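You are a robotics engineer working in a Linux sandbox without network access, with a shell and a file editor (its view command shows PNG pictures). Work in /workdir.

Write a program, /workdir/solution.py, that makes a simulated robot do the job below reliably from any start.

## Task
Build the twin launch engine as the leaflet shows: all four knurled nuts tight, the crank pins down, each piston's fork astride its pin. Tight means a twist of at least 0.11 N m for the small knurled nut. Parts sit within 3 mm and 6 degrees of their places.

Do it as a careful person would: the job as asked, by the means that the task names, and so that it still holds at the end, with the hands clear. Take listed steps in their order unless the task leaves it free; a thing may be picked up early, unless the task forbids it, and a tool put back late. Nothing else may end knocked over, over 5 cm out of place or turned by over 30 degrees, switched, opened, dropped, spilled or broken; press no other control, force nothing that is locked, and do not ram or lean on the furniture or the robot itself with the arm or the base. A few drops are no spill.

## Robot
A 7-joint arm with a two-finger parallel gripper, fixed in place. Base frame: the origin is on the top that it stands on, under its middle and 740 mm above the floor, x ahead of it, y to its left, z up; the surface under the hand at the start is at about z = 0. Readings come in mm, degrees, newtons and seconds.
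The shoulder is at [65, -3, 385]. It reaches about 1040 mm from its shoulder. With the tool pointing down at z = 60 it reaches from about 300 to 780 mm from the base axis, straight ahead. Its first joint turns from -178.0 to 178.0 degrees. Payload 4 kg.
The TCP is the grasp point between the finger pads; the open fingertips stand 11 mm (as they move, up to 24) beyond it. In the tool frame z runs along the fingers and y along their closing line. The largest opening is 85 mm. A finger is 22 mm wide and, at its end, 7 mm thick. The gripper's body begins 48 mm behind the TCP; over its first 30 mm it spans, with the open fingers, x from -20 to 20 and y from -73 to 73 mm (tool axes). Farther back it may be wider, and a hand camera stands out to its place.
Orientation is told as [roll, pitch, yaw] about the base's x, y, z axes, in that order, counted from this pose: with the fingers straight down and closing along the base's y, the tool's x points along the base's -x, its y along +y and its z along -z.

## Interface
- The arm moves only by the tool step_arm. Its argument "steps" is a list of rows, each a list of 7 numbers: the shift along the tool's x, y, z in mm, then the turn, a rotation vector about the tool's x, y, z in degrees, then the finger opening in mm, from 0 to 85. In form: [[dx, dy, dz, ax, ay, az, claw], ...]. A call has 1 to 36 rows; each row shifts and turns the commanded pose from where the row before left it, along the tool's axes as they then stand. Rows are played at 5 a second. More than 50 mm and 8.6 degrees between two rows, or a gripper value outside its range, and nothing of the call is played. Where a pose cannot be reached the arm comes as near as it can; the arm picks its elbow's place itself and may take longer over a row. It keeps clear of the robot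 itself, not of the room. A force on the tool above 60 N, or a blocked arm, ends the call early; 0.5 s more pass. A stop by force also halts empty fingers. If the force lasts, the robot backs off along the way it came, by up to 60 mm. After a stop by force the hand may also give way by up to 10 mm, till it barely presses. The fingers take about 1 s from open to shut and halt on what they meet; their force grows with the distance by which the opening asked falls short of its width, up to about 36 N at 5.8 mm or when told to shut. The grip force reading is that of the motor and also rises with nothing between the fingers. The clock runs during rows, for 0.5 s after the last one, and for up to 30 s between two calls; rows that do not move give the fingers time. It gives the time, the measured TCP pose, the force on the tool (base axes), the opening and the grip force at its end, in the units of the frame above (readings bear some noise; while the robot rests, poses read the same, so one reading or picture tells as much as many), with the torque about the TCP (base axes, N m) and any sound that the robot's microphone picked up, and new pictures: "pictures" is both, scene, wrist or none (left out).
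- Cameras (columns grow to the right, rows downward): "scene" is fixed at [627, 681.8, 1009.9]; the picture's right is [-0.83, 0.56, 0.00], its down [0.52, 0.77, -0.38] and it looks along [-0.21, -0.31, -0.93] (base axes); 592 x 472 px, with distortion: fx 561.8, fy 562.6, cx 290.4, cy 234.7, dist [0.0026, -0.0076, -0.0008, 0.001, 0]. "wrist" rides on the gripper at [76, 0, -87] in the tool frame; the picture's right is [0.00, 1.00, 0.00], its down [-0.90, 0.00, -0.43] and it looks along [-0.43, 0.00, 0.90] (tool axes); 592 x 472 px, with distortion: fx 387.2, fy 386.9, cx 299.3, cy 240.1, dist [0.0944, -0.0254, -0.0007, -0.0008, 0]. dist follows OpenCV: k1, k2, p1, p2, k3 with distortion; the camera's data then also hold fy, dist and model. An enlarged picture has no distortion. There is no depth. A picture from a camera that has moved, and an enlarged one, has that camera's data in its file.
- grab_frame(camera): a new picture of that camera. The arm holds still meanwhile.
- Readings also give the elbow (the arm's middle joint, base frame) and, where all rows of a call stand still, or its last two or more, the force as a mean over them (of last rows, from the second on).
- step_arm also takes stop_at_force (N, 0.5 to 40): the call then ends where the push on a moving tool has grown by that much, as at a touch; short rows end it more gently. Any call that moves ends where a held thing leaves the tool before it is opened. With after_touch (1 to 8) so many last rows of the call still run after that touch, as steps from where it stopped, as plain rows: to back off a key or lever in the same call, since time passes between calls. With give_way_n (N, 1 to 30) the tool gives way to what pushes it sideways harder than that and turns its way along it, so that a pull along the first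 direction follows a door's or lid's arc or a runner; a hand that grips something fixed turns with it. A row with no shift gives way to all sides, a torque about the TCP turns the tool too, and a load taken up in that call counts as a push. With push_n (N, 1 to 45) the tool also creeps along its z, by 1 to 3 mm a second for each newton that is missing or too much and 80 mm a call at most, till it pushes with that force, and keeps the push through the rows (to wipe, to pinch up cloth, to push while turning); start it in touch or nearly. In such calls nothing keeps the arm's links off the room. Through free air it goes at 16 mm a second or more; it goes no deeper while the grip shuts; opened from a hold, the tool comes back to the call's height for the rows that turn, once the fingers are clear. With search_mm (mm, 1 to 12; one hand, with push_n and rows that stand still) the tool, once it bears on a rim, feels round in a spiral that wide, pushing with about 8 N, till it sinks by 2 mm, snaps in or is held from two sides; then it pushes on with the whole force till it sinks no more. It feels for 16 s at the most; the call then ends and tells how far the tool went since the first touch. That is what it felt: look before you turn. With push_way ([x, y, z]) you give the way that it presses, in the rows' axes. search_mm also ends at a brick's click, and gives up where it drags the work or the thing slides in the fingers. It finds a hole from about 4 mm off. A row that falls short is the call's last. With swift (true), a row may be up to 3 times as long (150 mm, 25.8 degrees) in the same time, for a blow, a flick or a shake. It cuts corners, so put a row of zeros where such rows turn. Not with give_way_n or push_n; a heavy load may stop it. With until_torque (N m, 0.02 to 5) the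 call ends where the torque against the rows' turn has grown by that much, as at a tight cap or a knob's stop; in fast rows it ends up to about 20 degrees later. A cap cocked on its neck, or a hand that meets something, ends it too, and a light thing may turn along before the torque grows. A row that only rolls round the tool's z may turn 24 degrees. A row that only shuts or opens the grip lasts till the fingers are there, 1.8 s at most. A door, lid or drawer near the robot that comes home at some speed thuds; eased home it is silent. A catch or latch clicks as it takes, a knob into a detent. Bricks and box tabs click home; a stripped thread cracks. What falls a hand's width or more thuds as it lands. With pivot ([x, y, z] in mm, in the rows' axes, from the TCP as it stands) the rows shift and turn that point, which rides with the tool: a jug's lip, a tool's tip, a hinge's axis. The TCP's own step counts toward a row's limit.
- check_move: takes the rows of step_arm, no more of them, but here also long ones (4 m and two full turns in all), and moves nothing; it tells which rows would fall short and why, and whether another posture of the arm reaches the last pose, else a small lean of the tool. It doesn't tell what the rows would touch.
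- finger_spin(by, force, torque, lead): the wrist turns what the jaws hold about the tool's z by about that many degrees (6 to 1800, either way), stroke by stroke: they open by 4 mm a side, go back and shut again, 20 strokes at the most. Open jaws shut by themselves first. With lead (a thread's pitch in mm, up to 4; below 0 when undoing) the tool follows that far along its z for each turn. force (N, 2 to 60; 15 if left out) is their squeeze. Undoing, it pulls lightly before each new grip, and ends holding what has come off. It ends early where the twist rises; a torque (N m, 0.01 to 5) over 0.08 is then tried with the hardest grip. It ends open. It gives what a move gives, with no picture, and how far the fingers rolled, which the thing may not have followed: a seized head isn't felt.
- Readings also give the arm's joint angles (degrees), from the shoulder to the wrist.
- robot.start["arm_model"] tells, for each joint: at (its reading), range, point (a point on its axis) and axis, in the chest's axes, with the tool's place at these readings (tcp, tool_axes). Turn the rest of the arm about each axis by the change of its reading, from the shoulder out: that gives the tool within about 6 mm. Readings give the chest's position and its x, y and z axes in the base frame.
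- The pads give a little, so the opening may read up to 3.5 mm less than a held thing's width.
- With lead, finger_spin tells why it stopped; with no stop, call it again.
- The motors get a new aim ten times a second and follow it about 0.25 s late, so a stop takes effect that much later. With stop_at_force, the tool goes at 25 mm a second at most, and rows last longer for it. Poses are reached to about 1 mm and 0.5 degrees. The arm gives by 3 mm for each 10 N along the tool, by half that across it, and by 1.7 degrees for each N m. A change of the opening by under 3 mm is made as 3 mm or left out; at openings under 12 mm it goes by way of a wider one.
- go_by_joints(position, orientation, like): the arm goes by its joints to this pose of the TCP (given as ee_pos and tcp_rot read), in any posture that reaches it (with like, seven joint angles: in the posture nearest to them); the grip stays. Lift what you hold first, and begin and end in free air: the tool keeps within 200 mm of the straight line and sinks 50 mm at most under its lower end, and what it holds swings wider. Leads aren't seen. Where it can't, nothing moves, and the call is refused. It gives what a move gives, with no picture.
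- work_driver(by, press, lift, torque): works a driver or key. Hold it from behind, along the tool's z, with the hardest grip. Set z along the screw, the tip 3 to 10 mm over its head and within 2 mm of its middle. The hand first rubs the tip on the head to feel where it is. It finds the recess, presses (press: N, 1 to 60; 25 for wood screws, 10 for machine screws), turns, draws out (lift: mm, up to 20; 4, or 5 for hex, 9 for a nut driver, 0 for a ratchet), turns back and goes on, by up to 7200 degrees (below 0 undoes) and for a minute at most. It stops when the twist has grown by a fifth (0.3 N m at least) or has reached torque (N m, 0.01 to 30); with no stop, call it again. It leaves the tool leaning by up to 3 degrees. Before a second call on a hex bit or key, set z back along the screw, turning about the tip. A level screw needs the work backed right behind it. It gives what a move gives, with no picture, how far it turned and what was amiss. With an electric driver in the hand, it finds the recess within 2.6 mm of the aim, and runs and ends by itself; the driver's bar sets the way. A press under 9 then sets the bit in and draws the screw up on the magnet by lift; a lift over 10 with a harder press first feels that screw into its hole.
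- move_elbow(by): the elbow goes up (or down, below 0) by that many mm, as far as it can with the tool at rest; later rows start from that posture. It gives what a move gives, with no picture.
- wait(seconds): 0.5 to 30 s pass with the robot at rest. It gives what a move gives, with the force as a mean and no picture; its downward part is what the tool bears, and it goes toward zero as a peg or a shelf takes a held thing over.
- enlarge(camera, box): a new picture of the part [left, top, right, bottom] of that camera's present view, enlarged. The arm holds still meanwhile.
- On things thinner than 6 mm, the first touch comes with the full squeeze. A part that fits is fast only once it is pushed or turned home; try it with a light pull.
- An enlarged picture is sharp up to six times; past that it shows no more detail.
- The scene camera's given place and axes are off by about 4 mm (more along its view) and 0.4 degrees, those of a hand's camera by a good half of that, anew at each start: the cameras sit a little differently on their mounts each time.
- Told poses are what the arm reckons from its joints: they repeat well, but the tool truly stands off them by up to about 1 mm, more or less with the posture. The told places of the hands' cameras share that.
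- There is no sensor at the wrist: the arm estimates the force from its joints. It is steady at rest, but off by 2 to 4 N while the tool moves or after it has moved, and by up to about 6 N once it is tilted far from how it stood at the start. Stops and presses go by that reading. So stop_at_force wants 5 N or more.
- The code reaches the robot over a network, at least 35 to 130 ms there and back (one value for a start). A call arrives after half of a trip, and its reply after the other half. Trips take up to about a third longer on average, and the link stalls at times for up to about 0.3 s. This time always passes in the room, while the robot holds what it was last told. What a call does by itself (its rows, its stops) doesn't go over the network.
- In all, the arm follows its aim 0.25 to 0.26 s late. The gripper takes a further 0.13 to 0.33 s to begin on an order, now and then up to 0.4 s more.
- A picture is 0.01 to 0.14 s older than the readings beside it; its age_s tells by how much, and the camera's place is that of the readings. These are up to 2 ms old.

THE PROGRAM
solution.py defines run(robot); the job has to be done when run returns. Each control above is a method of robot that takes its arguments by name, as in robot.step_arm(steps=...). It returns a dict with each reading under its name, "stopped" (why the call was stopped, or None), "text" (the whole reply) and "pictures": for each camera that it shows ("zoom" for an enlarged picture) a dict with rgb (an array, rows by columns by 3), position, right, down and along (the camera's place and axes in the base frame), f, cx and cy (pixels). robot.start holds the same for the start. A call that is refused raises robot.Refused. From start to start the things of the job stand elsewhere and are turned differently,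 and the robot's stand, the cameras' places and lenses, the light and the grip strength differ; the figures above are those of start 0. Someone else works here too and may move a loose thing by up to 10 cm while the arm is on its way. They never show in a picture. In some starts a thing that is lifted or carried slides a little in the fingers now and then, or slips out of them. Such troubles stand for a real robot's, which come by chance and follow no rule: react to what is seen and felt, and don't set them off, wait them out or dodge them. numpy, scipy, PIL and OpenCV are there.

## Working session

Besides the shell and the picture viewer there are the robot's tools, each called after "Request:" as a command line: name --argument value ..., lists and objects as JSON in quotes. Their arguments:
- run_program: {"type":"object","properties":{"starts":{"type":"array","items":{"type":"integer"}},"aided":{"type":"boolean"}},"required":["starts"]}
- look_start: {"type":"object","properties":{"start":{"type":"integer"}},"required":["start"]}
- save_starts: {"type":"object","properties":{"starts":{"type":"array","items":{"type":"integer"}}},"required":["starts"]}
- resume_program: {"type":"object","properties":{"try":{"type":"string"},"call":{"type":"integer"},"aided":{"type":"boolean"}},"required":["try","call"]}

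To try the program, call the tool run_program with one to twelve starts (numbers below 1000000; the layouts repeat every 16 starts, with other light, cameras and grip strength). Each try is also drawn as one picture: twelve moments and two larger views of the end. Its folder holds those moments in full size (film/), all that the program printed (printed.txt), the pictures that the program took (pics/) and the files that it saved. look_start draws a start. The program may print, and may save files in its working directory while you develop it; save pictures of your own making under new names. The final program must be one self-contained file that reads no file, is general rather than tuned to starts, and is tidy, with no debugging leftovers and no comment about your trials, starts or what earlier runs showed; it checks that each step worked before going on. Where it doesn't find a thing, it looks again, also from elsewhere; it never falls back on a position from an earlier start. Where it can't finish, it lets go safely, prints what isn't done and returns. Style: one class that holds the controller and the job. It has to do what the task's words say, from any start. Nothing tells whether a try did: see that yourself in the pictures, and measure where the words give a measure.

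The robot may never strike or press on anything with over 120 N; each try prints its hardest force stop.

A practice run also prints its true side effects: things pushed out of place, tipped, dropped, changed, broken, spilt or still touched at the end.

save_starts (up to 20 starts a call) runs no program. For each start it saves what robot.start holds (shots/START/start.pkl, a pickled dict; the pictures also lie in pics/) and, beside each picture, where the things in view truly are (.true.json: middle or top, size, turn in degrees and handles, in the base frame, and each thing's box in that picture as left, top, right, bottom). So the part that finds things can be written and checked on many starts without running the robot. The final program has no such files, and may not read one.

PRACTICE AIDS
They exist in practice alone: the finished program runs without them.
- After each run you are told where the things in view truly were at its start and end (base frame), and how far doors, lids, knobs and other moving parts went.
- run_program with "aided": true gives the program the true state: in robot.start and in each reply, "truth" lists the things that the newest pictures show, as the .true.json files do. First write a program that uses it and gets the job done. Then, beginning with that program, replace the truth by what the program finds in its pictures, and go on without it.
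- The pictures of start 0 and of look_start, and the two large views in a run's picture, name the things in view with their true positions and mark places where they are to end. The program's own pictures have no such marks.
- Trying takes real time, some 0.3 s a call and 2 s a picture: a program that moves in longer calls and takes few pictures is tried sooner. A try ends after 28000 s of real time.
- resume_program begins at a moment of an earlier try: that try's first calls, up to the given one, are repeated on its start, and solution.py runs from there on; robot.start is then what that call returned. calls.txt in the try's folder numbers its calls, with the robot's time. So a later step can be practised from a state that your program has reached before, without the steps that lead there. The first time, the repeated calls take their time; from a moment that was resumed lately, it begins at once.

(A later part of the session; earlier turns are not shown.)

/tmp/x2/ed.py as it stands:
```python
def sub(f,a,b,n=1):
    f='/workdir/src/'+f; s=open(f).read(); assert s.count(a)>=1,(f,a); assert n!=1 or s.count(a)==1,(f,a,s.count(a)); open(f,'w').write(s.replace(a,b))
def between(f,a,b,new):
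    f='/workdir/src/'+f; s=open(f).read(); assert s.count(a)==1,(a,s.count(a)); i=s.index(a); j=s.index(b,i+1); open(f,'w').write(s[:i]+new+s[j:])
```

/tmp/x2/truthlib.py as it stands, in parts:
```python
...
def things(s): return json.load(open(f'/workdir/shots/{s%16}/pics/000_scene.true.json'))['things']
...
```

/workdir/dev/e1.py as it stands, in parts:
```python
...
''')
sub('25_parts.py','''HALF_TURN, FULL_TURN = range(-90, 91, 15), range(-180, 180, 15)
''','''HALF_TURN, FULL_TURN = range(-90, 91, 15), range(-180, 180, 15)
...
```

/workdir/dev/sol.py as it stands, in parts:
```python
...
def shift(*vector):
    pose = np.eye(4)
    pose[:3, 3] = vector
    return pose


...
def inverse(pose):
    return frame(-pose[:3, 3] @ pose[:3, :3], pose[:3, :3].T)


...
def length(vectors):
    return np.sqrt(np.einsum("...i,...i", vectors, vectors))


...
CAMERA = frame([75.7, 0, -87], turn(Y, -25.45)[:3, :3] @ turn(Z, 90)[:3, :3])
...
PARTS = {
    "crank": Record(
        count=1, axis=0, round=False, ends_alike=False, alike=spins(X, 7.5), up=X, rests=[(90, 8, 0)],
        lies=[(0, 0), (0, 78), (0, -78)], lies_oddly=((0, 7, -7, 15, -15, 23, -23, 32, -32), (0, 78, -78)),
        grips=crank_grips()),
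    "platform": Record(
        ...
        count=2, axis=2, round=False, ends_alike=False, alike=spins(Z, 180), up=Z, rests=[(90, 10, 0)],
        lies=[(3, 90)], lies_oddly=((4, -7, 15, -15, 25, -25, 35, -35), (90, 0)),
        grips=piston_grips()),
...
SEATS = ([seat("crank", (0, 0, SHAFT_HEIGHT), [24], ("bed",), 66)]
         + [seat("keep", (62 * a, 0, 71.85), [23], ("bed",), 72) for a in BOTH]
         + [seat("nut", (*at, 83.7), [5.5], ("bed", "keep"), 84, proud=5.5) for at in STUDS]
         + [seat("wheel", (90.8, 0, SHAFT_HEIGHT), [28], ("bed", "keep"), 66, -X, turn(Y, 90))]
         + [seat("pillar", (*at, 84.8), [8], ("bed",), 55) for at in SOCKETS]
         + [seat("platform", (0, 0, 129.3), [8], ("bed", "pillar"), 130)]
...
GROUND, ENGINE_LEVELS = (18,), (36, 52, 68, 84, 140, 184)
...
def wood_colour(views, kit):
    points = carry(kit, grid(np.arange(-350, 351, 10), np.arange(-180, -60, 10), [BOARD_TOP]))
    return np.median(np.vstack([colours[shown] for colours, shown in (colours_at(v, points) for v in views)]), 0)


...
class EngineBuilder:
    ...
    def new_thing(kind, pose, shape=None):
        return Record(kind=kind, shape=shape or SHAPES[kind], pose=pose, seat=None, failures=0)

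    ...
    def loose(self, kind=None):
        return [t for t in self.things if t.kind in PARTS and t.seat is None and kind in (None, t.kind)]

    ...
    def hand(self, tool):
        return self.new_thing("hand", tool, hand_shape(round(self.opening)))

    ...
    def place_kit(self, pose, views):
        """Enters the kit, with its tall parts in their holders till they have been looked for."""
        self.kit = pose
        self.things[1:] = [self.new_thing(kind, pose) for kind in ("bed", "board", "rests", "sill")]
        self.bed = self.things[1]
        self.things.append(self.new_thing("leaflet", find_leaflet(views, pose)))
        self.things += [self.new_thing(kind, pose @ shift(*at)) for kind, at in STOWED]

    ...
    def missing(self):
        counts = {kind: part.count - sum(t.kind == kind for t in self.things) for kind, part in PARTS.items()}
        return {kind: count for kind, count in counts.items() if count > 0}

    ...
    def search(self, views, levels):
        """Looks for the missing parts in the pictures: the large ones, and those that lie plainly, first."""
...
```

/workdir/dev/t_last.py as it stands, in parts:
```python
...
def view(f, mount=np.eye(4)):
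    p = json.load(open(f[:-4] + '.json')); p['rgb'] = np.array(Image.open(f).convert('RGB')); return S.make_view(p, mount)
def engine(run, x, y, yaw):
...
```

Request:
run_program --starts '[208,209,210,211,212,213,214,215,216,217,218,219]'

```text
start 208: the program ran to its end; ended at 2117 s after 1045 calls; force stops 0; side effects: none; picture: runs/081_start208/film.png
truly, at the start (base frame, mm): bright twin crank middle [479.0, 423.0, 21.0], turned 45.0 degrees; brass bearing keep middle [592.0, 268.0, 18.0], turned -103.0 degrees; brass bearing keep middle [601.0, 404.0, 18.0], turned -122.0 degrees; maroon disc wheel middle [261.0, 356.0, 48.0], turned 127.0 degrees; turned pillar middle [628.0, 363.0, 61.0], turned -180.0 degrees; turned pillar middle [628.0, 313.0, 61.0], turned -180.0 degrees; turned pillar middle [581.0, 363.0, 61.0], turned -180.0 degrees; turned pillar middle [581.0, 313.0, 61.0], turned -180.0 degrees; maroon cylinder platform middle [687.0, 213.0, 24.0], turned -180.0 degrees; lagged cylinder middle [170.0, 339.0, 38.0], turned -140.0 degrees; fork-ended piston middle [230.0, 220.0, 87.0], turned -180.0 degrees; brass gland head middle [184.0, 173.0, 23.0], turned 175.0 degrees; lagged cylinder middle [91.0, 264.0, 38.0], turned 24.0 degrees; fork-ended piston middle [140.0, 220.0, 87.0], turned 180.0 degrees; brass gland head middle [74.0, 443.0, 23.0], turned 71.0 degrees; small knurled nut middle [789.0, 394.0, 18.0], turned 6.0 degrees
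truly, at the end (base frame, mm): bright twin crank middle [412.0, 270.0, 62.0], turned -180.0 degrees; brass bearing keep middle [487.0, 271.0, 72.0], turned 180.0 degrees; brass bearing keep middle [363.0, 270.0, 72.0], turned -180.0 degrees; maroon disc wheel middle [334.0, 270.0, 65.0], turned 0.0 degrees; turned pillar middle [382.0, 249.0, 85.0], turned 166.0 degrees; turned pillar middle [382.0, 291.0, 85.0], turned 167.0 degrees; turned pillar middle [468.0, 249.0, 85.0], turned 153.0 degrees; turned pillar middle [468.0, 291.0, 85.0], turned 62.0 degrees; maroon cylinder platform middle [425.0, 270.0, 129.0], turned -180.0 degrees; lagged cylinder middle [448.0, 270.0, 153.0], turned 173.0 degrees; fork-ended piston middle [448.0, 270.0, 123.0], turned 180.0 degrees; brass gland head middle [448.0, 270.0, 183.0], turned 169.0 degrees; lagged cylinder middle [401.0, 270.0, 153.0], turned -22.0 degrees; fork-ended piston middle [400.0, 270.0, 123.0], turned 180.0 degrees; brass gland head middle [401.0, 271.0, 183.0], turned -94.0 degrees; small knurled nut middle [363.0, 249.0, 84.0], turned 101.0 degrees
Out of place at the last look: nothing

start 209: the program ran to its end; ended at 2071 s after 1047 calls; force stops 0; side effects: none; picture: runs/081_start209/film.png
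truly, at the start (base frame, mm): bright twin crank middle [560.0, 326.0, 30.0], turned 90.0 degrees; brass bearing keep middle [532.0, 8.0, 18.0], turned -175.0 degrees; brass bearing keep middle [495.0, 60.0, 18.0], turned 90.0 degrees; maroon disc wheel middle [606.0, 417.0, 48.0], turned -162.0 degrees; turned pillar middle [513.0, 122.0, 61.0], turned 90.0 degrees; turned pillar middle [463.0, 122.0, 61.0], turned 90.0 degrees; turned pillar middle [513.0, 169.0, 61.0], turned 90.0 degrees; turned pillar middle [463.0, 169.0, 61.0], turned 90.0 degrees; maroon cylinder platform middle [363.0, 63.0, 24.0], turned 90.0 degrees; lagged cylinder middle [555.0, 568.0, 38.0], turned 90.0 degrees; fork-ended piston middle [370.0, 520.0, 87.0], turned 90.0 degrees; brass gland head middle [450.0, 534.0, 23.0], turned 71.0 degrees; lagged cylinder middle [364.0, 658.0, 38.0], turned -148.0 degrees; fork-ended piston middle [370.0, 610.0, 87.0], turned 90.0 degrees; brass gland head middle [533.0, 707.0, 13.0], turned 56.0 degrees; small knurled nut middle [590.0, 208.0, 18.0], turned 87.0 degrees
truly, at the end (base frame, mm): bright twin crank middle [419.0, 338.0, 62.0], turned 90.0 degrees; brass bearing keep middle [420.0, 387.0, 72.0], turned -90.0 degrees; brass bearing keep middle [420.0, 263.0, 72.0], turned 90.0 degrees; maroon disc wheel middle [419.0, 416.0, 65.0], turned -90.0 degrees; turned pillar middle [398.0, 368.0, 85.0], turned -101.0 degrees; turned pillar middle [440.0, 368.0, 85.0], turned 106.0 degrees; turned pillar middle [399.0, 282.0, 85.0], turned 75.0 degrees; turned pillar middle [440.0, 282.0, 85.0], turned 106.0 degrees; maroon cylinder platform middle [420.0, 325.0, 129.0], turned 90.0 degrees; lagged cylinder middle [420.0, 301.0, 153.0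], turned -43.0 degrees; fork-ended piston middle [420.0, 301.0, 123.0], turned 90.0 degrees; brass gland head middle [420.0, 301.0, 183.0], turned 58.0 degrees; lagged cylinder middle [420.0, 349.0, 153.0], turned -44.0 degrees; fork-ended piston middle [419.0, 348.0, 123.0], turned 90.0 degrees; brass gland head middle [419.0, 349.0, 183.0], turned 77.0 degrees; small knurled nut middle [440.0, 263.0, 84.0], turned -39.0 degrees
Setback: the nut did not go home.
Setback: the nut is no longer where it was.
Setback: the cylinder slipped out of the fingers.
Out of place at the last look: nothing

start 210: the program ran to its end; ended at 2596 s after 1249 calls; force stops 0; side effects: none; picture: runs/081_start210/film.png
truly, at the start (base frame, mm): bright twin crank middle [560.0, 326.0, 30.0], turned 90.0 degrees; brass bearing keep middle [428.0, 151.0, 18.0], turned -167.0 degrees; brass bearing keep middle [440.0, 70.0, 18.0], turned -24.0 degrees; maroon disc wheel middle [395.0, 563.0, 48.0], turned -109.0 degrees; turned pillar middle [513.0, 122.0, 61.0], turned 90.0 degrees; turned pillar middle [463.0, 122.0, 61.0], turned 90.0 degrees; turned pillar middle [513.0, 169.0, 61.0], turned 90.0 degrees; turned pillar middle [463.0, 169.0, 61.0], turned 90.0 degrees; maroon cylinder platform middle [363.0, 63.0, 24.0], turned 90.0 degrees; lagged cylinder middle [586.0, 556.0, 38.0], turned 0.0 degrees; fork-ended piston middle [370.0, 520.0, 87.0], turned 90.0 degrees; brass gland head middle [317.0, 480.0, 23.0], turned 39.0 degrees; lagged cylinder middle [516.0, 668.0, 38.0], turned -141.0 degrees; fork-ended piston middle [370.0, 610.0, 87.0], turned 90.0 degrees; brass gland head middle [438.0, 666.0, 23.0], turned -6.0 degrees; small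 knurled nut middle [332.0, -25.0, 18.0], turned -53.0 degrees
truly, at the end (base frame, mm): bright twin crank middle [420.0, 338.0, 62.0], turned 90.0 degrees; brass bearing keep middle [420.0, 263.0, 72.0], turned 90.0 degrees; brass bearing keep middle [419.0, 387.0, 72.0], turned 90.0 degrees; maroon disc wheel middle [420.0, 416.0, 65.0], turned -90.0 degrees; turned pillar middle [441.0, 368.0, 85.0], turned 65.0 degrees; turned pillar middle [399.0, 282.0, 85.0], turned -118.0 degrees; turned pillar middle [440.0, 282.0, 85.0], turned 71.0 degrees; maroon cylinder platform middle [420.0, 326.0, 129.0], turned 90.0 degrees; lagged cylinder middle [420.0, 301.0, 153.0], turned 141.0 degrees; fork-ended piston middle [420.0, 301.0, 123.0], turned 90.0 degrees; brass gland head middle [317.0, 480.0, 23.0], turned 39.0 degrees; lagged cylinder middle [420.0, 349.0, 153.0], turned -114.0 degrees; fork-ended piston middle [353.0, 576.0, 87.0], turned 89.0 degrees; brass gland head middle [438.0, 666.0, 23.0], turned -6.0 degrees; small knurled nut middle [441.0, 387.0, 84.0], turned -81.0 degrees; small knurled nut middle [441.0, 263.0, 84.0], turned -158.0 degrees
Setback: the piston slipped out of the fingers.
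Setback: no piston was found.
Setback: no piston was found.
Setback: no piston was found.
Setback: no piston was found.
Setback: no piston was found.
Setback: no piston was found.
Setback: no piston was found.
Setback: no piston was found.
Setback: no piston was found.
Setback: no piston was found.
Setback: no piston was found.
Not done: piston, head, head

start 211: the program ran to its end; ended at 2128 s after 1061 calls; force stops 0; side effects: none; picture: runs/081_start211/film.png
truly, at the start (base frame, mm): bright twin crank middle [590.0, 132.0, 30.0], turned 135.0 degrees; brass bearing keep middle [804.0, -145.0, 18.0], turned 113.0 degrees; brass bearing keep middle [745.0, -244.0, 16.0], turned -126.0 degrees; maroon disc wheel middle [456.0, 205.0, 48.0], turned -134.0 degrees; turned pillar middle [701.0, -46.0, 61.0], turned 135.0 degrees; turned pillar middle [665.0, -81.0, 61.0], turned 135.0 degrees; turned pillar middle [668.0, -12.0, 61.0], turned 135.0 degrees; turned pillar middle [632.0, -48.0, 61.0], turned 135.0 degrees; maroon cylinder platform middle [636.0, -193.0, 24.0], turned 135.0 degrees; lagged cylinder middle [359.0, -4.0, 38.0], turned -59.0 degrees; fork-ended piston middle [318.0, 134.0, 87.0], turned 135.0 degrees; brass gland head middle [495.0, 275.0, 23.0], turned 147.0 degrees; lagged cylinder middle [375.0, 342.0, 38.0], turned -83.0 degrees; fork-ended piston middle [254.0, 198.0, 87.0], turned 135.0 degrees; brass gland head middle [234.0, 289.0, 23.0], turned 112.0 degrees; small knurled nut middle [695.0, -269.0, 18.0], turned -179.0 degrees
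truly, at the end (base frame, mm): bright twin crank middle [482.0, 42.0, 62.0], turned 135.0 degrees; brass bearing keep middle [535.0, -11.0, 72.0], turned -45.0 degrees; brass bearing keep middle [448.0, 77.0, 72.0], turned -45.0 degrees; maroon disc wheel middle [427.0, 97.0, 65.0], turned 135.0 degrees; turned pillar middle [446.0, 48.0, 85.0], turned 147.0 degrees; turned pillar middle [476.0, 78.0, 85.0], turned 140.0 degrees; turned pillar middle [507.0, -13.0, 85.0], turned -136.0 degrees; turned pillar middle [537.0, 17.0, 85.0], turned 171.0 degrees; maroon cylinder platform middle [492.0, 33.0, 129.0], turned 135.0 degrees; lagged cylinder middle [509.0, 16.0, 153.0], turned -120.0 degrees; fork-ended piston middle [509.0, 16.0, 123.0], turned 139.0 degrees; brass gland head middle [509.0, 16.0, 183.0], turned 116.0 degrees; lagged cylinder middle [475.0, 50.0, 153.0], turned -73.0 degrees; fork-ended piston middle [474.0, 50.0, 123.0], turned 135.0 degrees; brass gland head middle [475.0, 50.0, 183.0], turned 61.0 degrees; small knurled nut middle [433.0, 62.0, 84.0], turned -131.0 degrees
Setback: the wheel slipped out of the fingers.
Out of place at the last look: nothing

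start 212: the program ran to its end; ended at 2542 s after 1240 calls; force stops 0; side effects: none; picture: runs/081_start212/film.png
truly, at the start (base frame, mm): bright twin crank middle [660.0, 61.0, 30.0], turned 135.0 degrees; brass bearing keep middle [883.0, -195.0, 18.0], turned -18.0 degrees; brass bearing keep middle [832.0, -324.0, 8.0], turned -41.0 degrees; maroon disc wheel middle [466.0, 131.0, 48.0], turned 147.0 degrees; turned pillar middle [771.0, -116.0, 61.0], turned 135.0 degrees; turned pillar middle [736.0, -152.0, 61.0], turned 135.0 degrees; turned pillar middle [738.0, -83.0, 61.0], turned 135.0 degrees; turned pillar middle [703.0, -119.0, 61.0], turned 135.0 degrees; maroon cylinder platform middle [707.0, -264.0, 24.0], turned 135.0 degrees; lagged cylinder middle [565.0, 216.0, 38.0], turned -135.0 degrees; fork-ended piston middle [389.0, 64.0, 87.0], turned 135.0 degrees; brass gland head middle [449.0, -85.0, 23.0], turned -55.0 degrees; lagged cylinder middle [406.0, 288.0, 38.0], turned -91.0 degrees; fork-ended piston middle [325.0, 127.0, 87.0], turned 135.0 degrees; brass gland head middle [288.0, 181.0, 23.0], turned 46.0 degrees; small knurled nut middle [760.0, -211.0, 18.0], turned 7.0 degrees
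truly, at the end (base frame, mm): bright twin crank middle [552.0, -30.0, 62.0], turned 134.0 degrees; brass bearing keep middle [604.0, -84.0, 72.0], turned -46.0 degrees; brass bearing keep middle [518.0, 6.0, 72.0], turned 134.0 degrees; maroon disc wheel middle [497.0, 26.0, 65.0], turned -46.0 degrees; turned pillar middle [516.0, -23.0, 85.0], turned -103.0 degrees; turned pillar middle [546.0, 6.0, 85.0], turned -176.0 degrees; turned pillar middle [576.0, -85.0, 85.0], turned 169.0 degrees; turned pillar middle [606.0, -55.0, 85.0], turned 148.0 degrees; maroon cylinder platform middle [561.0, -39.0, 129.0], turned 135.0 degrees; lagged cylinder middle [578.0, -56.0, 153.0], turned 115.0 degrees; fork-ended piston middle [578.0, -56.0, 123.0], turned 135.0 degrees; brass gland head middle [578.0, -56.0, 183.0], turned 56.0 degrees; lagged cylinder middle [544.0, -22.0, 153.0], turned -26.0 degrees; fork-ended piston middle [544.0, -22.0, 123.0], turned 130.0 degrees; brass gland head middle [544.0, -22.0, 183.0], turned -19.0 degrees; small knurled nut middle [589.0, -98.0, 84.0], turned -40.0 degrees
Setback: the nut did not go home.
Setback: the fingers did not get hold of the nut.
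Setback: the nut slipped out of the fingers.
Setback: the nut slipped out of the fingers.
Setback: the nut is no longer where it was.
Out of place at the last look: nothing

start 213: the program ran to its end; ended at 2378 s after 1115 calls; force stops 0; side effects: none; picture: runs/081_start213/film.png
truly, at the start (base frame, mm): bright twin crank middle [374.0, 560.0, 30.0], turned -180.0 degrees; brass bearing keep middle [736.0, 507.0, 18.0], turned 171.0 degrees; brass bearing keep middle [532.0, 409.0, 18.0], turned -172.0 degrees; maroon disc wheel middle [207.0, 496.0, 48.0], turned -10.0 degrees; turned pillar middle [578.0, 513.0, 61.0], turned 180.0 degrees; turned pillar middle [578.0, 463.0, 61.0], turned 180.0 degrees; turned pillar middle [531.0, 513.0, 61.0], turned -180.0 degrees; turned pillar middle [531.0, 463.0, 61.0], turned 180.0 degrees; maroon cylinder platform middle [637.0, 363.0, 24.0], turned -180.0 degrees; lagged cylinder middle [182.0, 257.0, 19.0], turned 0.0 degrees; fork-ended piston middle [180.0, 370.0, 87.0], turned -180.0 degrees; brass gland head middle [253.0, 323.0, 23.0], turned 3.0 degrees; lagged cylinder middle [33.0, 417.0, 38.0], turned -115.0 degrees; fork-ended piston middle [90.0, 370.0, 87.0], turned -180.0 degrees; brass gland head middle [52.0, 622.0, 13.0], turned 175.0 degrees; small knurled nut middle [688.0, 622.0, 6.0], turned 103.0 degrees
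truly, at the end (base frame, mm): bright twin crank middle [362.0, 420.0, 62.0], turned -180.0 degrees; brass bearing keep middle [313.0, 420.0, 72.0], turned 0.0 degrees; brass bearing keep middle [437.0, 420.0, 72.0], turned 0.0 degrees; maroon disc wheel middle [284.0, 420.0, 65.0], turned 0.0 degrees; turned pillar middle [332.0, 399.0, 85.0], turned -58.0 degrees; turned pillar middle [332.0, 441.0, 85.0], turned -161.0 degrees; turned pillar middle [418.0, 399.0, 85.0], turned 155.0 degrees; turned pillar middle [418.0, 441.0, 85.0], turned -118.0 degrees; maroon cylinder platform middle [375.0, 420.0, 129.0], turned -180.0 degrees; lagged cylinder middle [398.0, 420.0, 153.0], turned 163.0 degrees; fork-ended piston middle [398.0, 420.0, 123.0], turned -180.0 degrees; brass gland head middle [399.0, 420.0, 183.0], turned -157.0 degrees; lagged cylinder middle [351.0, 421.0, 153.0], turned 45.0 degrees; fork-ended piston middle [350.0, 421.0, 123.0], turned 179.0 degrees; brass gland head middle [351.0, 421.0, 183.0], turned 109.0 degrees; small knurled nut middle [313.0, 441.0, 84.0], turned 75.0 degrees
Setback: the cylinder is no longer where it was.
Out of place at the last look: nothing

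start 214: the program ran to its end; ended at 2059 s after 979 calls; force stops 0; side effects: none; picture: runs/081_start214/film.png
truly, at the start (base frame, mm): bright twin crank middle [590.0, 61.0, 30.0], turned 135.0 degrees; brass bearing keep middle [782.0, -236.0, 18.0], turned -68.0 degrees; brass bearing keep middle [715.0, -329.0, 18.0], turned 96.0 degrees; maroon disc wheel middle [372.0, -70.0, 48.0], turned 171.0 degrees; turned pillar middle [701.0, -117.0, 61.0], turned 135.0 degrees; turned pillar middle [665.0, -152.0, 61.0], turned 135.0 degrees; turned pillar middle [668.0, -83.0, 61.0], turned 135.0 degrees; turned pillar middle [632.0, -119.0, 61.0], turned 135.0 degrees; maroon cylinder platform middle [636.0, -264.0, 24.0], turned 135.0 degrees; lagged cylinder middle [450.0, 226.0, 38.0], turned 148.0 degrees; fork-ended piston middle [318.0, 64.0, 87.0], turned 135.0 degrees; brass gland head middle [369.0, 126.0, 23.0], turned 82.0 degrees; lagged cylinder middle [262.0, 331.0, 18.0], turned 47.0 degrees; fork-ended piston middle [255.0, 127.0, 87.0], turned 135.0 degrees; brass gland head middle [238.0, 194.0, 23.0], turned -134.0 degrees; small knurled nut middle [716.0, -247.0, 18.0], turned -64.0 degrees
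truly, at the end (base frame, mm): bright twin crank middle [483.0, -29.0, 62.0], turned 135.0 degrees; brass bearing keep middle [535.0, -82.0, 72.0], turned 135.0 degrees; brass bearing keep middle [448.0, 6.0, 72.0], turned -45.0 degrees; maroon disc wheel middle [427.0, 26.0, 65.0], turned 135.0 degrees; turned pillar middle [446.0, -23.0, 85.0], turned -97.0 degrees; turned pillar middle [476.0, 7.0, 85.0], turned 161.0 degrees; turned pillar middle [507.0, -84.0, 85.0], turned -116.0 degrees; turned pillar middle [537.0, -54.0, 85.0], turned 160.0 degrees; maroon cylinder platform middle [492.0, -38.0, 129.0], turned 135.0 degrees; lagged cylinder middle [509.0, -55.0, 153.0], turned 75.0 degrees; fork-ended piston middle [508.0, -55.0, 123.0], turned 135.0 degrees; brass gland head middle [509.0, -55.0, 183.0], turned -115.0 degrees; lagged cylinder middle [475.0, -21.0, 153.0], turned -140.0 degrees; fork-ended piston middle [474.0, -21.0, 123.0], turned 136.0 degrees; brass gland head middle [474.0, -21.0, 183.0], turned 170.0 degrees; small knurled nut middle [463.0, 20.0, 84.0], turned -74.0 degrees
Out of place at the last look: nothing

start 215: the program ran to its end; ended at 2108 s after 1032 calls; force stops 0; side effects: none; picture: runs/081_start215/film.png
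truly, at the start (base frame, mm): bright twin crank middle [554.0, 96.0, 30.0], turned 135.0 degrees; brass bearing keep middle [763.0, -196.0, 18.0], turned 38.0 degrees; brass bearing keep middle [716.0, -123.0, 18.0], turned 172.0 degrees; maroon disc wheel middle [381.0, 217.0, 48.0], turned 57.0 degrees; turned pillar middle [665.0, -81.0, 61.0], turned 135.0 degrees; turned pillar middle [630.0, -116.0, 61.0], turned 135.0 degrees; turned pillar middle [632.0, -48.0, 61.0], turned 135.0 degrees; turned pillar middle [597.0, -83.0, 61.0], turned 135.0 degrees; maroon cylinder platform middle [601.0, -229.0, 24.0], turned 135.0 degrees; lagged cylinder middle [236.0, 76.0, 38.0], turned -148.0 degrees; fork-ended piston middle [283.0, 99.0, 87.0], turned 135.0 degrees; brass gland head middle [300.0, 152.0, 23.0], turned -21.0 degrees; lagged cylinder middle [303.0, 343.0, 38.0], turned -94.0 degrees; fork-ended piston middle [219.0, 163.0, 87.0], turned 135.0 degrees; brass gland head middle [230.0, 236.0, 23.0], turned 80.0 degrees; small knurled nut middle [739.0, -65.0, 18.0], turned 159.0 degrees
truly, at the end (base frame, mm): bright twin crank middle [447.0, 6.0, 62.0], turned 135.0 degrees; brass bearing keep middle [412.0, 41.0, 72.0], turned 135.0 degrees; brass bearing keep middle [500.0, -47.0, 72.0], turned 135.0 degrees; maroon disc wheel middle [392.0, 61.0, 65.0], turned -45.0 degrees; turned pillar middle [441.0, 42.0, 85.0], turned 135.0 degrees; turned pillar middle [472.0, -48.0, 85.0], turned 163.0 degrees; turned pillar middle [501.0, -19.0, 85.0], turned -89.0 degrees; maroon cylinder platform middle [457.0, -3.0, 129.0], turned 135.0 degrees; lagged cylinder middle [473.0, -20.0, 153.0], turned 143.0 degrees; fork-ended piston middle [473.0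, -20.0, 123.0], turned 135.0 degrees; brass gland head middle [474.0, -20.0, 183.0], turned 160.0 degrees; lagged cylinder middle [439.0, 14.0, 153.0], turned 154.0 degrees; fork-ended piston middle [439.0, 14.0, 123.0], turned 136.0 degrees; brass gland head middle [440.0, 14.0, 183.0], turned 90.0 degrees; small knurled nut middle [515.0, -32.0, 84.0], turned 131.0 degrees; small knurled nut middle [485.0, -62.0, 84.0], turned 88.0 degrees
Setback: the pillar slipped out of the fingers.
Out of place at the last look: nothing

start 216: the program ran to its end; ended at 2138 s after 1105 calls; force stops 0; side effects: none; picture: runs/081_start216/film.png
truly, at the start (base frame, mm): bright twin crank middle [559.0, -5.0, 21.0], turned 101.0 degrees; brass bearing keep middle [678.0, -281.0, 18.0], turned 18.0 degrees; brass bearing keep middle [755.0, -212.0, 18.0], turned 100.0 degrees; maroon disc wheel middle [388.0, -138.0, 48.0], turned 157.0 degrees; turned pillar middle [665.0, -152.0, 61.0], turned 135.0 degrees; turned pillar middle [630.0, -187.0, 61.0], turned 135.0 degrees; turned pillar middle [632.0, -119.0, 61.0], turned 135.0 degrees; turned pillar middle [597.0, -154.0, 61.0], turned 135.0 degrees; maroon cylinder platform middle [601.0, -300.0, 24.0], turned 135.0 degrees; lagged cylinder middle [244.0, -22.0, 38.0], turned -112.0 degrees; fork-ended piston middle [283.0, 28.0, 87.0], turned 135.0 degrees; brass gland head middle [339.0, 46.0, 23.0], turned 75.0 degrees; lagged cylinder middle [355.0, 202.0, 38.0], turned 20.0 degrees; fork-ended piston middle [219.0, 92.0, 87.0], turned 135.0 degrees; brass gland head middle [264.0, 273.0, 16.0], turned 39.0 degrees; small knurled nut middle [729.0, -87.0, 18.0], turned -28.0 degrees
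truly, at the end (base frame, mm): bright twin crank middle [447.0, -65.0, 62.0], turned 135.0 degrees; brass bearing keep middle [500.0, -118.0, 72.0], turned -45.0 degrees; brass bearing keep middle [412.0, -30.0, 72.0], turned -46.0 degrees; maroon disc wheel middle [392.0, -9.0, 65.0], turned 135.0 degrees; turned pillar middle [410.0, -58.0, 85.0], turned 152.0 degrees; turned pillar middle [440.0, -28.0, 85.0], turned 135.0 degrees; turned pillar middle [471.0, -119.0, 85.0], turned 22.0 degrees; turned pillar middle [501.0, -90.0, 85.0], turned 157.0 degrees; maroon cylinder platform middle [455.0, -74.0, 129.0], turned 135.0 degrees; lagged cylinder middle [472.0, -91.0, 153.0], turned -81.0 degrees; fork-ended piston middle [472.0, -91.0, 123.0], turned 136.0 degrees; brass gland head middle [472.0, -91.0, 183.0], turned -123.0 degrees; lagged cylinder middle [438.0, -57.0, 153.0], turned -23.0 degrees; fork-ended piston middle [438.0, -57.0, 123.0], turned 136.0 degrees; brass gland head middle [438.0, -57.0, 183.0], turned -121.0 degrees; small knurled nut middle [484.0, -133.0, 84.0], turned -113.0 degrees
Setback: the keep is no longer where it was.
Setback: the pillar did not go home.
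Out of place at the last look: nothing

start 217: the program ran to its end; ended at 2211 s after 1091 calls; force stops 0; side effects: none; picture: runs/081_start217/film.png
truly, at the start (base frame, mm): bright twin crank middle [485.0, -165.0, 30.0], turned 45.0 degrees; brass bearing keep middle [209.0, -350.0, 18.0], turned 45.0 degrees; brass bearing keep middle [191.0, -389.0, 18.0], turned -142.0 degrees; maroon disc wheel middle [558.0, 19.0, 48.0], turned 0.0 degrees; turned pillar middle [308.0, -276.0, 61.0], turned 45.0 degrees; turned pillar middle [272.0, -241.0, 61.0], turned 45.0 degrees; turned pillar middle [341.0, -243.0, 61.0], turned 45.0 degrees; turned pillar middle [306.0, -208.0, 61.0], turned 45.0 degrees; maroon cylinder platform middle [160.0, -212.0, 24.0], turned 45.0 degrees; lagged cylinder middle [470.0, -117.0, 38.0], turned 145.0 degrees; fork-ended piston middle [488.0, 106.0, 87.0], turned 45.0 degrees; brass gland head middle [714.0, -25.0, 15.0], turned 136.0 degrees; lagged cylinder middle [711.0, 201.0, 18.0], turned 135.0 degrees; fork-ended piston middle [552.0, 170.0, 87.0], turned 45.0 degrees; brass gland head middle [779.0, 41.0, 16.0], turned 25.0 degrees; small knurled nut middle [260.0, -433.0, 18.0], turned 31.0 degrees
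truly, at the end (base frame, mm): bright twin crank middle [394.0, -58.0, 62.0], turned 45.0 degrees; brass bearing keep middle [341.0, -111.0, 72.0], turned 45.0 degrees; brass bearing keep middle [428.0, -24.0, 72.0], turned 45.0 degrees; maroon disc wheel middle [449.0, -3.0, 65.0], turned 45.0 degrees; turned pillar middle [430.0, -51.0, 85.0], turned -43.0 degrees; turned pillar middle [340.0, -83.0, 85.0], turned 51.0 degrees; turned pillar middle [369.0, -112.0, 85.0], turned 77.0 degrees; maroon cylinder platform middle [385.0, -67.0, 129.0], turned -135.0 degrees; lagged cylinder middle [367.0, -84.0, 153.0], turned 148.0 degrees; fork-ended piston middle [367.0, -84.0, 123.0], turned 45.0 degrees; brass gland head middle [367.0, -84.0, 183.0], turned -6.0 degrees; lagged cylinder middle [401.0, -50.0, 153.0], turned -8.0 degrees; fork-ended piston middle [401.0, -50.0, 123.0], turned 44.0 degrees; brass gland head middle [401.0, -50.0, 183.0], turned -145.0 degrees; small knurled nut middle [326.0, -96.0, 84.0], turned 120.0 degrees; small knurled nut middle [443.0, -38.0, 84.0], turned 137.0 degrees
Setback: the engine is not where it was.
Setback: the engine is not where it was.
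Setback: the pillar did not go home.
Setback: the cylinder is no longer where it was.
Out of place at the last look: nothing

start 218: the program ran to its end; ended at 2171 s after 1051 calls; force stops 0; side effects: none; picture: runs/081_start218/film.png
truly, at the start (base frame, mm): bright twin crank middle [590.0, 61.0, 30.0], turned 135.0 degrees; brass bearing keep middle [815.0, -102.0, 18.0], turned -140.0 degrees; brass bearing keep middle [815.0, -228.0, 18.0], turned -165.0 degrees; maroon disc wheel middle [422.0, 108.0, 48.0], turned -44.0 degrees; turned pillar middle [701.0, -117.0, 61.0], turned 135.0 degrees; turned pillar middle [665.0, -152.0, 61.0], turned 135.0 degrees; turned pillar middle [668.0, -83.0, 61.0], turned 135.0 degrees; turned pillar middle [632.0, -119.0, 61.0], turned 135.0 degrees; maroon cylinder platform middle [636.0, -264.0, 24.0], turned 135.0 degrees; lagged cylinder middle [351.0, 104.0, 38.0], turned 128.0 degrees; fork-ended piston middle [318.0, 64.0, 87.0], turned 135.0 degrees; brass gland head middle [326.0, -61.0, 15.0], turned -19.0 degrees; lagged cylinder middle [388.0, 313.0, 38.0], turned -10.0 degrees; fork-ended piston middle [255.0, 127.0, 87.0], turned 135.0 degrees; brass gland head middle [288.0, 301.0, 13.0], turned 150.0 degrees; small knurled nut middle [646.0, -178.0, 18.0], turned -146.0 degrees
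truly, at the end (base frame, mm): bright twin crank middle [482.0, -29.0, 62.0], turned 135.0 degrees; brass bearing keep middle [535.0, -82.0, 72.0], turned -45.0 degrees; brass bearing keep middle [447.0, 5.0, 72.0], turned -45.0 degrees; maroon disc wheel middle [427.0, 26.0, 65.0], turned -45.0 degrees; turned pillar middle [475.0, 6.0, 85.0], turned 9.0 degrees; turned pillar middle [506.0, -84.0, 85.0], turned -17.0 degrees; turned pillar middle [536.0, -54.0, 85.0], turned 176.0 degrees; maroon cylinder platform middle [491.0, -39.0, 129.0], turned 135.0 degrees; lagged cylinder middle [508.0, -56.0, 153.0], turned 123.0 degrees; fork-ended piston middle [508.0, -56.0, 123.0], turned 134.0 degrees; brass gland head middle [508.0, -55.0, 183.0], turned -47.0 degrees; lagged cylinder middle [474.0, -22.0, 153.0], turned -1.0 degrees; fork-ended piston middle [474.0, -21.0, 123.0], turned 135.0 degrees; brass gland head middle [474.0, -22.0, 183.0], turned 11.0 degrees; small knurled nut middle [550.0, -68.0, 84.0], turned -68.0 degrees; small knurled nut middle [462.0, 20.0, 84.0], turned -3.0 degrees
Setback: the nut did not go home.
Setback: the nut is no longer where it was.
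Setback: the piston slipped out of the fingers.
Out of place at the last look: nothing

start 219: the program ran to its end; ended at 2676 s after 1307 calls; force stops 0; side effects: none; picture: runs/081_start219/film.png
truly, at the start (base frame, mm): bright twin crank middle [376.0, 349.0, 21.0], turned 179.0 degrees; brass bearing keep middle [803.0, 392.0, 15.0], turned -147.0 degrees; brass bearing keep middle [731.0, 302.0, 18.0], turned 105.0 degrees; maroon disc wheel middle [329.0, 408.0, 48.0], turned -93.0 degrees; turned pillar middle [628.0, 363.0, 61.0], turned -180.0 degrees; turned pillar middle [628.0, 313.0, 61.0], turned -180.0 degrees; turned pillar middle [581.0, 363.0, 61.0], turned -180.0 degrees; turned pillar middle [581.0, 313.0, 61.0], turned -180.0 degrees; maroon cylinder platform middle [687.0, 213.0, 24.0], turned -180.0 degrees; lagged cylinder middle [187.0, 257.0, 38.0], turned -82.0 degrees; fork-ended piston middle [230.0, 220.0, 87.0], turned -180.0 degrees; brass gland head middle [174.0, 396.0, 23.0], turned -138.0 degrees; lagged cylinder middle [66.0, 254.0, 38.0], turned -11.0 degrees; fork-ended piston middle [140.0, 220.0, 87.0], turned -180.0 degrees; brass gland head middle [139.0, 474.0, 13.0], turned 12.0 degrees; small knurled nut middle [740.0, 441.0, 18.0], turned 165.0 degrees
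truly, at the end (base frame, mm): bright twin crank middle [412.0, 270.0, 62.0], turned -180.0 degrees; brass bearing keep middle [363.0, 270.0, 72.0], turned 0.0 degrees; brass bearing keep middle [487.0, 270.0, 72.0], turned 180.0 degrees; maroon disc wheel middle [334.0, 270.0, 65.0], turned -180.0 degrees; turned pillar middle [382.0, 249.0, 85.0], turned 157.0 degrees; turned pillar middle [382.0, 291.0, 85.0], turned 160.0 degrees; turned pillar middle [468.0, 249.0, 85.0], turned 68.0 degrees; turned pillar middle [468.0, 291.0, 85.0], turned 177.0 degrees; maroon cylinder platform middle [425.0, 270.0, 129.0], turned -180.0 degrees; lagged cylinder middle [448.0, 270.0, 153.0], turned -128.0 degrees; fork-ended piston middle [448.0, 270.0, 123.0], turned -180.0 degrees; brass gland head middle [449.0, 269.0, 183.0], turned 62.0 degrees; lagged cylinder middle [401.0, 270.0, 153.0], turned -81.0 degrees; fork-ended piston middle [400.0, 270.0, 123.0], turned -180.0 degrees; brass gland head middle [401.0, 269.0, 183.0], turned -38.0 degrees; small knurled nut middle [363.0, 291.0, 84.0], turned 64.0 degrees
Setback: the nut is no longer where it was.
Setback: the wheel did not go home.
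Setback: the wheel did not go home.
Out of place at the last look: nothing
```

View /workdir/runs/081_start210/film.png

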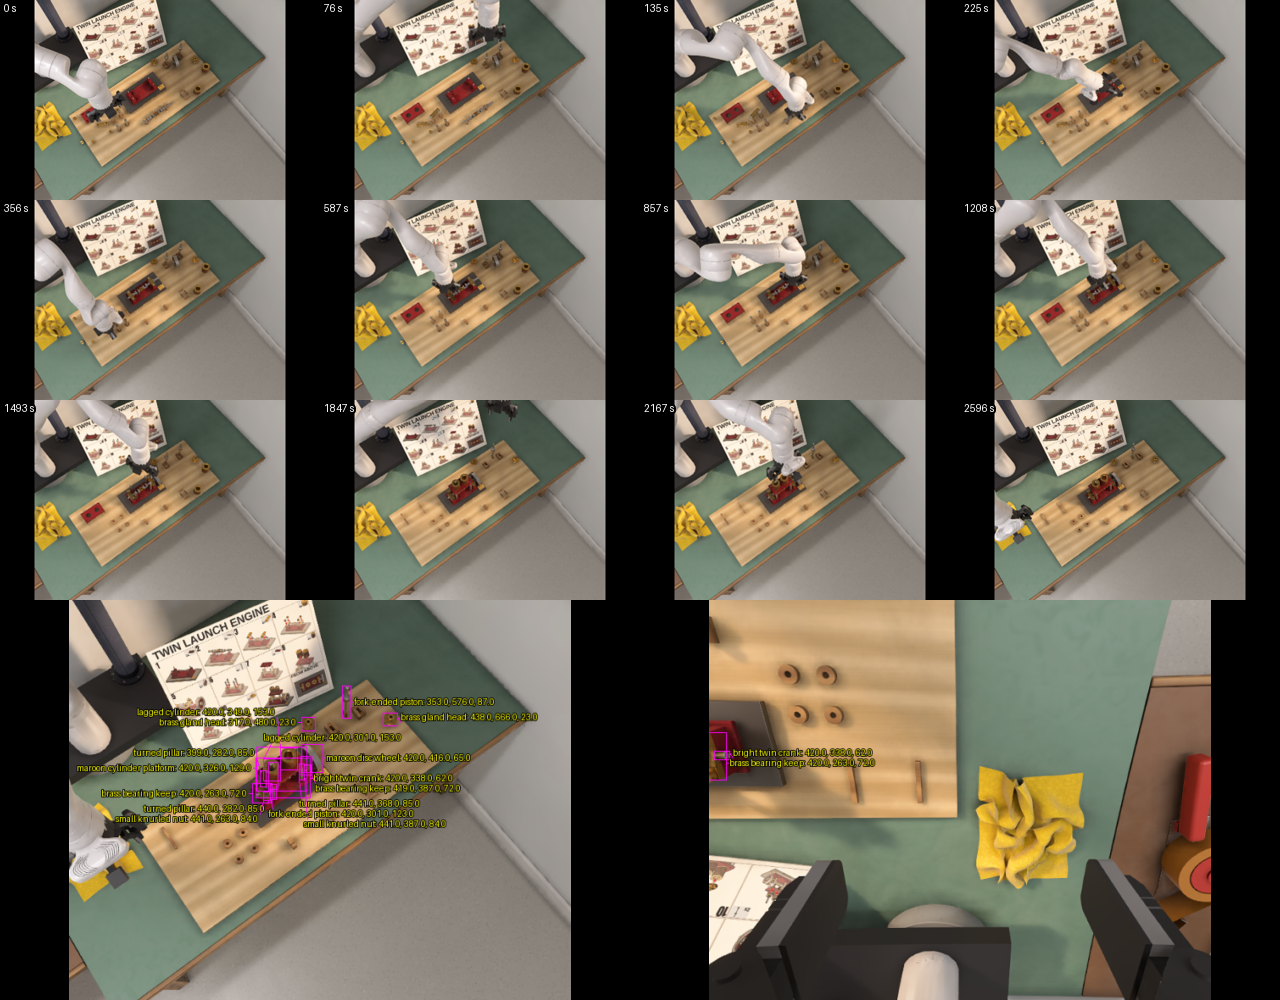

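```bash
cd /workdir; sed -n 110,226p src/35_search.py; ls runs/081_start210/pics | grep png | sort -n | tail -220 | head -60 | tr '\n' ' '
```

```text
    labels, _ = ndimage.label(ndimage.binary_opening(yellow[0] > 0.3 * seen[0], np.ones((7, 7))))
    cloth = (labels > 0) & (np.bincount(labels.ravel())[labels] * CELL ** 2 > 5000)
    busy[:, ndimage.binary_dilation(ndimage.binary_fill_holes(cloth), iterations=3)] = 0
    busy -= ndimage.grey_opening(busy, (1, int(220 / CELL), 1))
    return Record(levels=np.array(levels), busy=busy, unseen=seen == 0, cloth=cloth)


def cell_of(points):
    return tuple(np.clip(np.round((points[..., k] - AREA[k][0]) / CELL), 0, len(AREA[k]) - 1).astype(int)
                 for k in (0, 1))


def spots_in(area):
    """The places, in the kit's frame, where the maps show something: on the ground (z = 0) or the engine."""
    spots = np.zeros((0, 3))
    for height, busy in zip((0, *area.levels[1:]), area.busy):
        smooth, cells = ndimage.gaussian_filter(busy, 2.5).ravel(), grid(*AREA, [height])
        possible = (np.abs(cells[:, :2]) < (140, 90)).all(1) | (height == 0)
        for number in sorted(np.flatnonzero(possible & (smooth > 0.075)), key=lambda n: -smooth[n]):
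            if (length((spots - cells[number]) * (1, 1, 2)) > 21).all():
                spots = np.vstack([spots, cells[number]])
    return spots


@lru_cache(None)
def attitudes(kind, odd):
    """How a part may lie, plainly or also oddly: poses with its middle over the origin and its foot at 0."""
    part, shape = PARTS[kind], SHAPES[kind]
    lengthwise = frame((0, 0, 0), np.roll(np.eye(3), -part.axis, 0)) if part.axis != 1 else turn(Z, -90)
    poses = []
    for pitch, roll in itertools.product(*part.lies_oddly) if odd else part.lies:
        span = 180 if part.ends_alike and pitch == 0 and roll % 180 == 0 else 360
        reach = shape.radius * (np.cos(np.radians(pitch)) if part.round else 1)
        for yaw in np.linspace(0, span, int(np.radians(span) * reach / 4.5) + 1, endpoint=False):
            pose = turn(Z, yaw) @ turn(Y, -pitch) @ turn(X, roll) @ lengthwise @ shift(*-shape.middle)
            poses.append(shift(0, 0, -carry(pose, shape.edges)[:, 2].min()) @ pose)
    return np.array(poses)


def best_views(views, point, things, count):
    """The views that show a place, the most unlike ones first."""
    around = point + grid([-12, 12], [-12, 12], [0])
    rated = [(view, (inside(view, project(view, around), 12) & ~blocked(view, around, things)).mean())
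             for view in views if inside(view, project(view, point))]
    chosen = []
    while rated and len(chosen) < count:
        ways = [unit(view.pose[:3, 3] - point) for view in chosen]
        worth = [share * min([length(unit(view.pose[:3, 3] - point) - way) + 0.05 for way in ways] + [0.5])
                 for view, share in rated]
        chosen.append(rated.pop(int(np.argmax(worth)))[0])
    return chosen


def covers(area, kind, poses, places):
    """Which poses of a part, at which places, lie on what the maps show."""
    shape, strides = SHAPES[kind], (len(AREA[1]), 1)
    marks = shape.edges[np.argsort(shape.edges[:, PARTS[kind].axis], kind="stable")]
    marks = 0.2 * shape.middle + 0.8 * marks[np.linspace(0, len(marks) - 1, 14).astype(int)]
    marks = marks @ poses[:, :3, :3].transpose(0, 2, 1) + poses[:, None, :3, 3]
    level = np.abs(marks[..., 2:] + (places[0, 2] or BOARD_TOP) - area.levels).argmin(-1)
    at = (level * area.cloth.size + np.round(marks[..., :2] / CELL).astype(int) @ strides
          + np.dot(strides, cell_of(places))[:, None, None])
    filled = np.minimum(area.busy.take(at, mode="clip").astype(np.float32) / 0.06, 1)
    return (filled.mean(2) > 0.45) & (np.maximum(filled, area.unseen.take(at, mode="clip")).mean(2) > 0.82)


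def likely_poses(views, kind, spot, area, things, kit, odd):
    """The poses of a part near a spot that a quick look favours, each with its rough score.

    The part lies on the ground there, or has its middle at the spot's height if that is above 0.
    """
    shape, poses = SHAPES[kind], attitudes(kind, odd)
    if spot[2]:
        poses, levels = np.array([shift(*-carry(pose, shape.middle)) @ pose for pose in poses]), (-5, 0, 5)
    else:
        ground = height_under(things, carry(kit, spot + grid([-20, 0, 20], [-20, 0, 20], [0])))
        levels = np.linspace(ground.min(), ground.max(), 1 + int((np.ptp(ground) + 3) / (6 if odd else 12)))
    cells = grid(*[np.arange(-21, 22, 3.0 if shape.radius > 20 else 2.0)] * 2, [0])
    cells = cells[length(cells) < (22 if area else 10)]
    fits = covers(area, kind, poses, spot + cells) if area else np.ones((len(cells), len(poses)), bool)
    if not fits.any():
        return []
    offsets = np.vstack([cells[fits.any(1)] + level * Z for level in levels]) @ kit[:3, :3].T
    poses = kit @ shift(*spot) @ poses[fits.any(0)]
    views = best_views(views, carry(kit, spot if spot[2] else spot + 20 * Z), things, 3)
    scores = sweep(views, shape, poses, offsets, 1.6, 50)
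    return list(zip(np.sort(scores.max(1))[::-1], best_of(scores, poses, offsets, 3 if area else 5)))


def nudged_poses(views, thing, things):
    """Likewise for a part that may have been shifted a little, or left leaning in its holder."""
    middle = carry(thing.pose, thing.shape.middle)
    foot = np.r_[middle[:2], carry(thing.pose, thing.shape.edges)[:, 2].min()]
    leans = range(-12, 13, 3) if middle[2] - foot[2] > 40 else [0]
    poses = [shift(*foot) @ turn(way, 1) @ shift(*-foot) @ thing.pose for way in grid(leans, leans, [0])]
    offsets = grid(*[np.arange(-20, 21, 2)] * 2, [0])
    scores = sweep(best_views(views, middle, things, 3), thing.shape, poses, offsets, 1.6, 50)
    return list(zip(np.sort(scores.max(1))[::-1], best_of(scores, poses, offsets, 3)))


def height_under(things, points):
    """The height of the board, bed or mat at the points."""
    heights = np.zeros(len(points))
    for thing in things:
        for solid in thing.shape.solids[:2] if thing.kind in ("board", "bed") else ():
            local = within(thing.pose @ solid.pose, points)
            over = (np.abs(local[:, :2]) < solid.half[:2]).all(1)
            heights[over] = np.maximum(heights[over], solid.pose[2, 3] + solid.half[2])
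    return heights


def judge(views, shape, pose, things, wood, prior, reaches):
    """A fit, with its worth by edges and colours."""
    found = fit(views, shape, pose, things, prior, reaches)
    found.colour = colour_match(views, shape, found.pose, things, wood)
    found.worth = found.score * min(1.0, 0.45 + found.colour)
    return found
957_zoom.png 958_zoom.png 961_zoom.png 962_zoom.png 964_zoom.png 965_zoom.png 967_zoom.png 968_zoom.png 970_zoom.png 971_zoom.png 973_zoom.png 974_zoom.png 976_zoom.png 977_zoom.png 979_zoom.png 980_zoom.png 982_zoom.png 983_zoom.png 985_zoom.png 986_zoom.png 990_zoom.png 991_zoom.png 994_zoom.png 995_zoom.png 997_zoom.png 998_zoom.png 1000_zoom.png 1001_zoom.png 1003_zoom.png 1004_zoom.png 1006_zoom.png 1007_zoom.png 1009_zoom.png 1010_zoom.png 1012_zoom.png 1013_zoom.png 1015_zoom.png 1016_zoom.png 1018_zoom.png 1019_zoom.png 1023_zoom.png 1024_zoom.png 1026_zoom.png 1027_zoom.png 1029_zoom.png 1030_zoom.png 1032_zoom.png 1033_zoom.png 1035_zoom.png 1036_zoom.png 1038_zoom.png 1039_zoom.png 1041_zoom.png 1042_zoom.png 1044_zoom.png 1045_zoom.png 1047_zoom.png 1048_zoom.png 1050_zoom.png 1051_zoom.png 
```

```bash
cd /workdir/dev; export OMP_NUM_THREADS=1 OPENBLAS_NUM_THREADS=1; awk '$4=="enlarge"{printf "%s ", $1}' ../runs/081_start210/calls.txt | tr ' ' '\n' | awk 'NR>1{printf "%d(%d) ", $1, $1-p} {p=$1}' | tail -c 2300 | head -c 900; echo; cat > t_up.py <<'E'
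import sys
sys.argv=['x']
exec(open('t_last.py').read())
from sol import *
run='081_start210'
b,_,found,fs=engine(run,420,325,90)
print(found.score,found.pose[:3,3])
b.mount=found.mount
calls=[l.split() for l in open('../runs/%s/calls.txt'%run)]
enl=[int(c[0]) for c in calls if len(c)>3 and c[3]=='enlarge']; assert len(enl)==len(fs)
def mk(f):
    v=view(f,b.mount)
    if length(v.told[:3,3]-(627,682,1010))<60: return view(f)
    v.tool=v.told@inverse(CAMERA); v.blockers=[b.hand(v.tool)]; return v
b.place_kit(found.pose,[mk(fs[0]),mk(fs[7])]); b.things=[t for t in b.things if t.kind not in PARTS]
for s in SEATS[:-2]:
    if s.kind=='piston' and s.pose[0,3]>0: continue
    t=b.new_thing(s.kind,b.bed.pose@s.pose); t.seat=s; b.things.append(t)
for at in ((317,480),(438,666)): b.things.append(b.new_thing('head',shift(*at,12)))
b.former=[b.new_thing('piston',b.kit@shift(285,50,12.5))]; b.decoys=[]; b.held=None
last=[mk(f) for f in fs[-20:]]
b.wood=wood_colour(last,b.kit)
S.log=lambda *a: print(*map(S._fmt,a))
k=len(fs)-1
while enl[k]-enl[k-1]<7 or (len(fs)-k)%20==0: k-=1
print(len(fs)-k,enl[k-3:k+14])
keep=list(b.things)
for name,views,levels in (('around',[mk(f) for f in fs[-232:-220]],GROUND),('survey',last,GROUND+ENGINE_LEVELS),('survey2',[mk(f) for f in fs[-120:-100]],GROUND+ENGINE_LEVELS)):
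    b.things=list(keep); t0=time.time(); b.search(views,levels)
    print(name,b.missing(),[t.pose[:3,3].round() for t in b.loose('piston')],round(time.time()-t0,1))
print(enl[-236:-216])
E
cd ..; cat src/*.py dev/devtools.py > dev/sol.py; cd dev; python t_up.py; python - <<'E'
from ed import sub
sub('25_parts.py','lies_oddly=((4, -7, 15, -15, 25, -25, 35, -35), (90, 0))','lies_oddly=((4, -7, 15, -15, 25, -25, 35, -35, 90), (90, 0))')
E
cd ..; cat src/*.py dev/devtools.py > dev/sol.py; cd dev; python t_up.py
```

```text
(3) 594(1) 602(8) 603(1) 607(4) 610(3) 614(4) 619(5) 624(5) 625(1) 628(3) 629(1) 637(8) 638(1) 642(4) 645(3) 649(4) 654(5) 659(5) 660(1) 663(3) 664(1) 672(8) 673(1) 677(4) 680(3) 685(5) 694(9) 697(3) 701(4) 704(3) 710(6) 715(5) 721(6) 722(1) 725(3) 726(1) 734(8) 735(1) 741(6) 744(3) 748(4) 753(5) 758(5) 759(1) 762(3) 763(1) 771(8) 772(1) 776(4) 779(3) 783(4) 788(5) 794(6) 795(1) 798(3) 799(1) 808(9) 809(1) 813(4) 816(3) 821(5) 826(5) 832(6) 833(1) 836(3) 837(1) 842(5) 843(1) 852(9) 853(1) 858(5) 861(3) 866(5) 871(5) 876(5) 877(1) 878(1) 879(1) 881(2) 882(1) 883(1) 884(1) 887(3) 888(1) 889(1) 890(1) 895(5) 896(1) 899(3) 900(1) 902(2) 903(1) 905(2) 906(1) 908(2) 909(1) 911(2) 912(1) 914(2) 915(1) 917(2) 918(1) 920(2) 921(1) 923(2) 924(1) 928(4) 929(1) 931(2) 932(1) 934(2) 935(1) 937(2) 938(1) 940(2) 941(1) 943(2) 944(1) 946(2) 947(1) 949(2) 950(1) 952(2) 953(1) 955(2) 956(1) 960(4) 961(1) 
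0.45567407980222363 [4.19803672e+02 3.26188232e+02 5.12324075e-02]
238 [837, 842, 843, 852, 853, 858, 861, 866, 871, 876, 877, 878, 879, 881, 882, 883, 884]
around {'piston': 1} [] 8.2
survey {'piston': 1} [] 16.5
survey2 {'piston': 1} [] 14.2
[858, 861, 866, 871, 876, 877, 878, 879, 881, 882, 883, 884, 887, 888, 889, 890, 895, 896, 899, 900]
0.45567407980222363 [4.19803672e+02 3.26188232e+02 5.12324075e-02]
238 [837, 842, 843, 852, 853, 858, 861, 866, 871, 876, 877, 878, 879, 881, 882, 883, 884]
found piston [250.7 67.0 86.6] 0.13 0.50 0.86
around {} [array([353., 577.,  12.])] 4.8
found piston [250.8 67.2 89.1] 0.08 0.40 0.93
survey {} [array([353., 577.,  15.])] 9.7
found piston [251.3 66.9 88.1] 0.02 0.41 0.92
survey2 {} [array([353., 577.,  14.])] 9.1
[858, 861, 866, 871, 876, 877, 878, 879, 881, 882, 883, 884, 887, 888, 889, 890, 895, 896, 899, 900]
```

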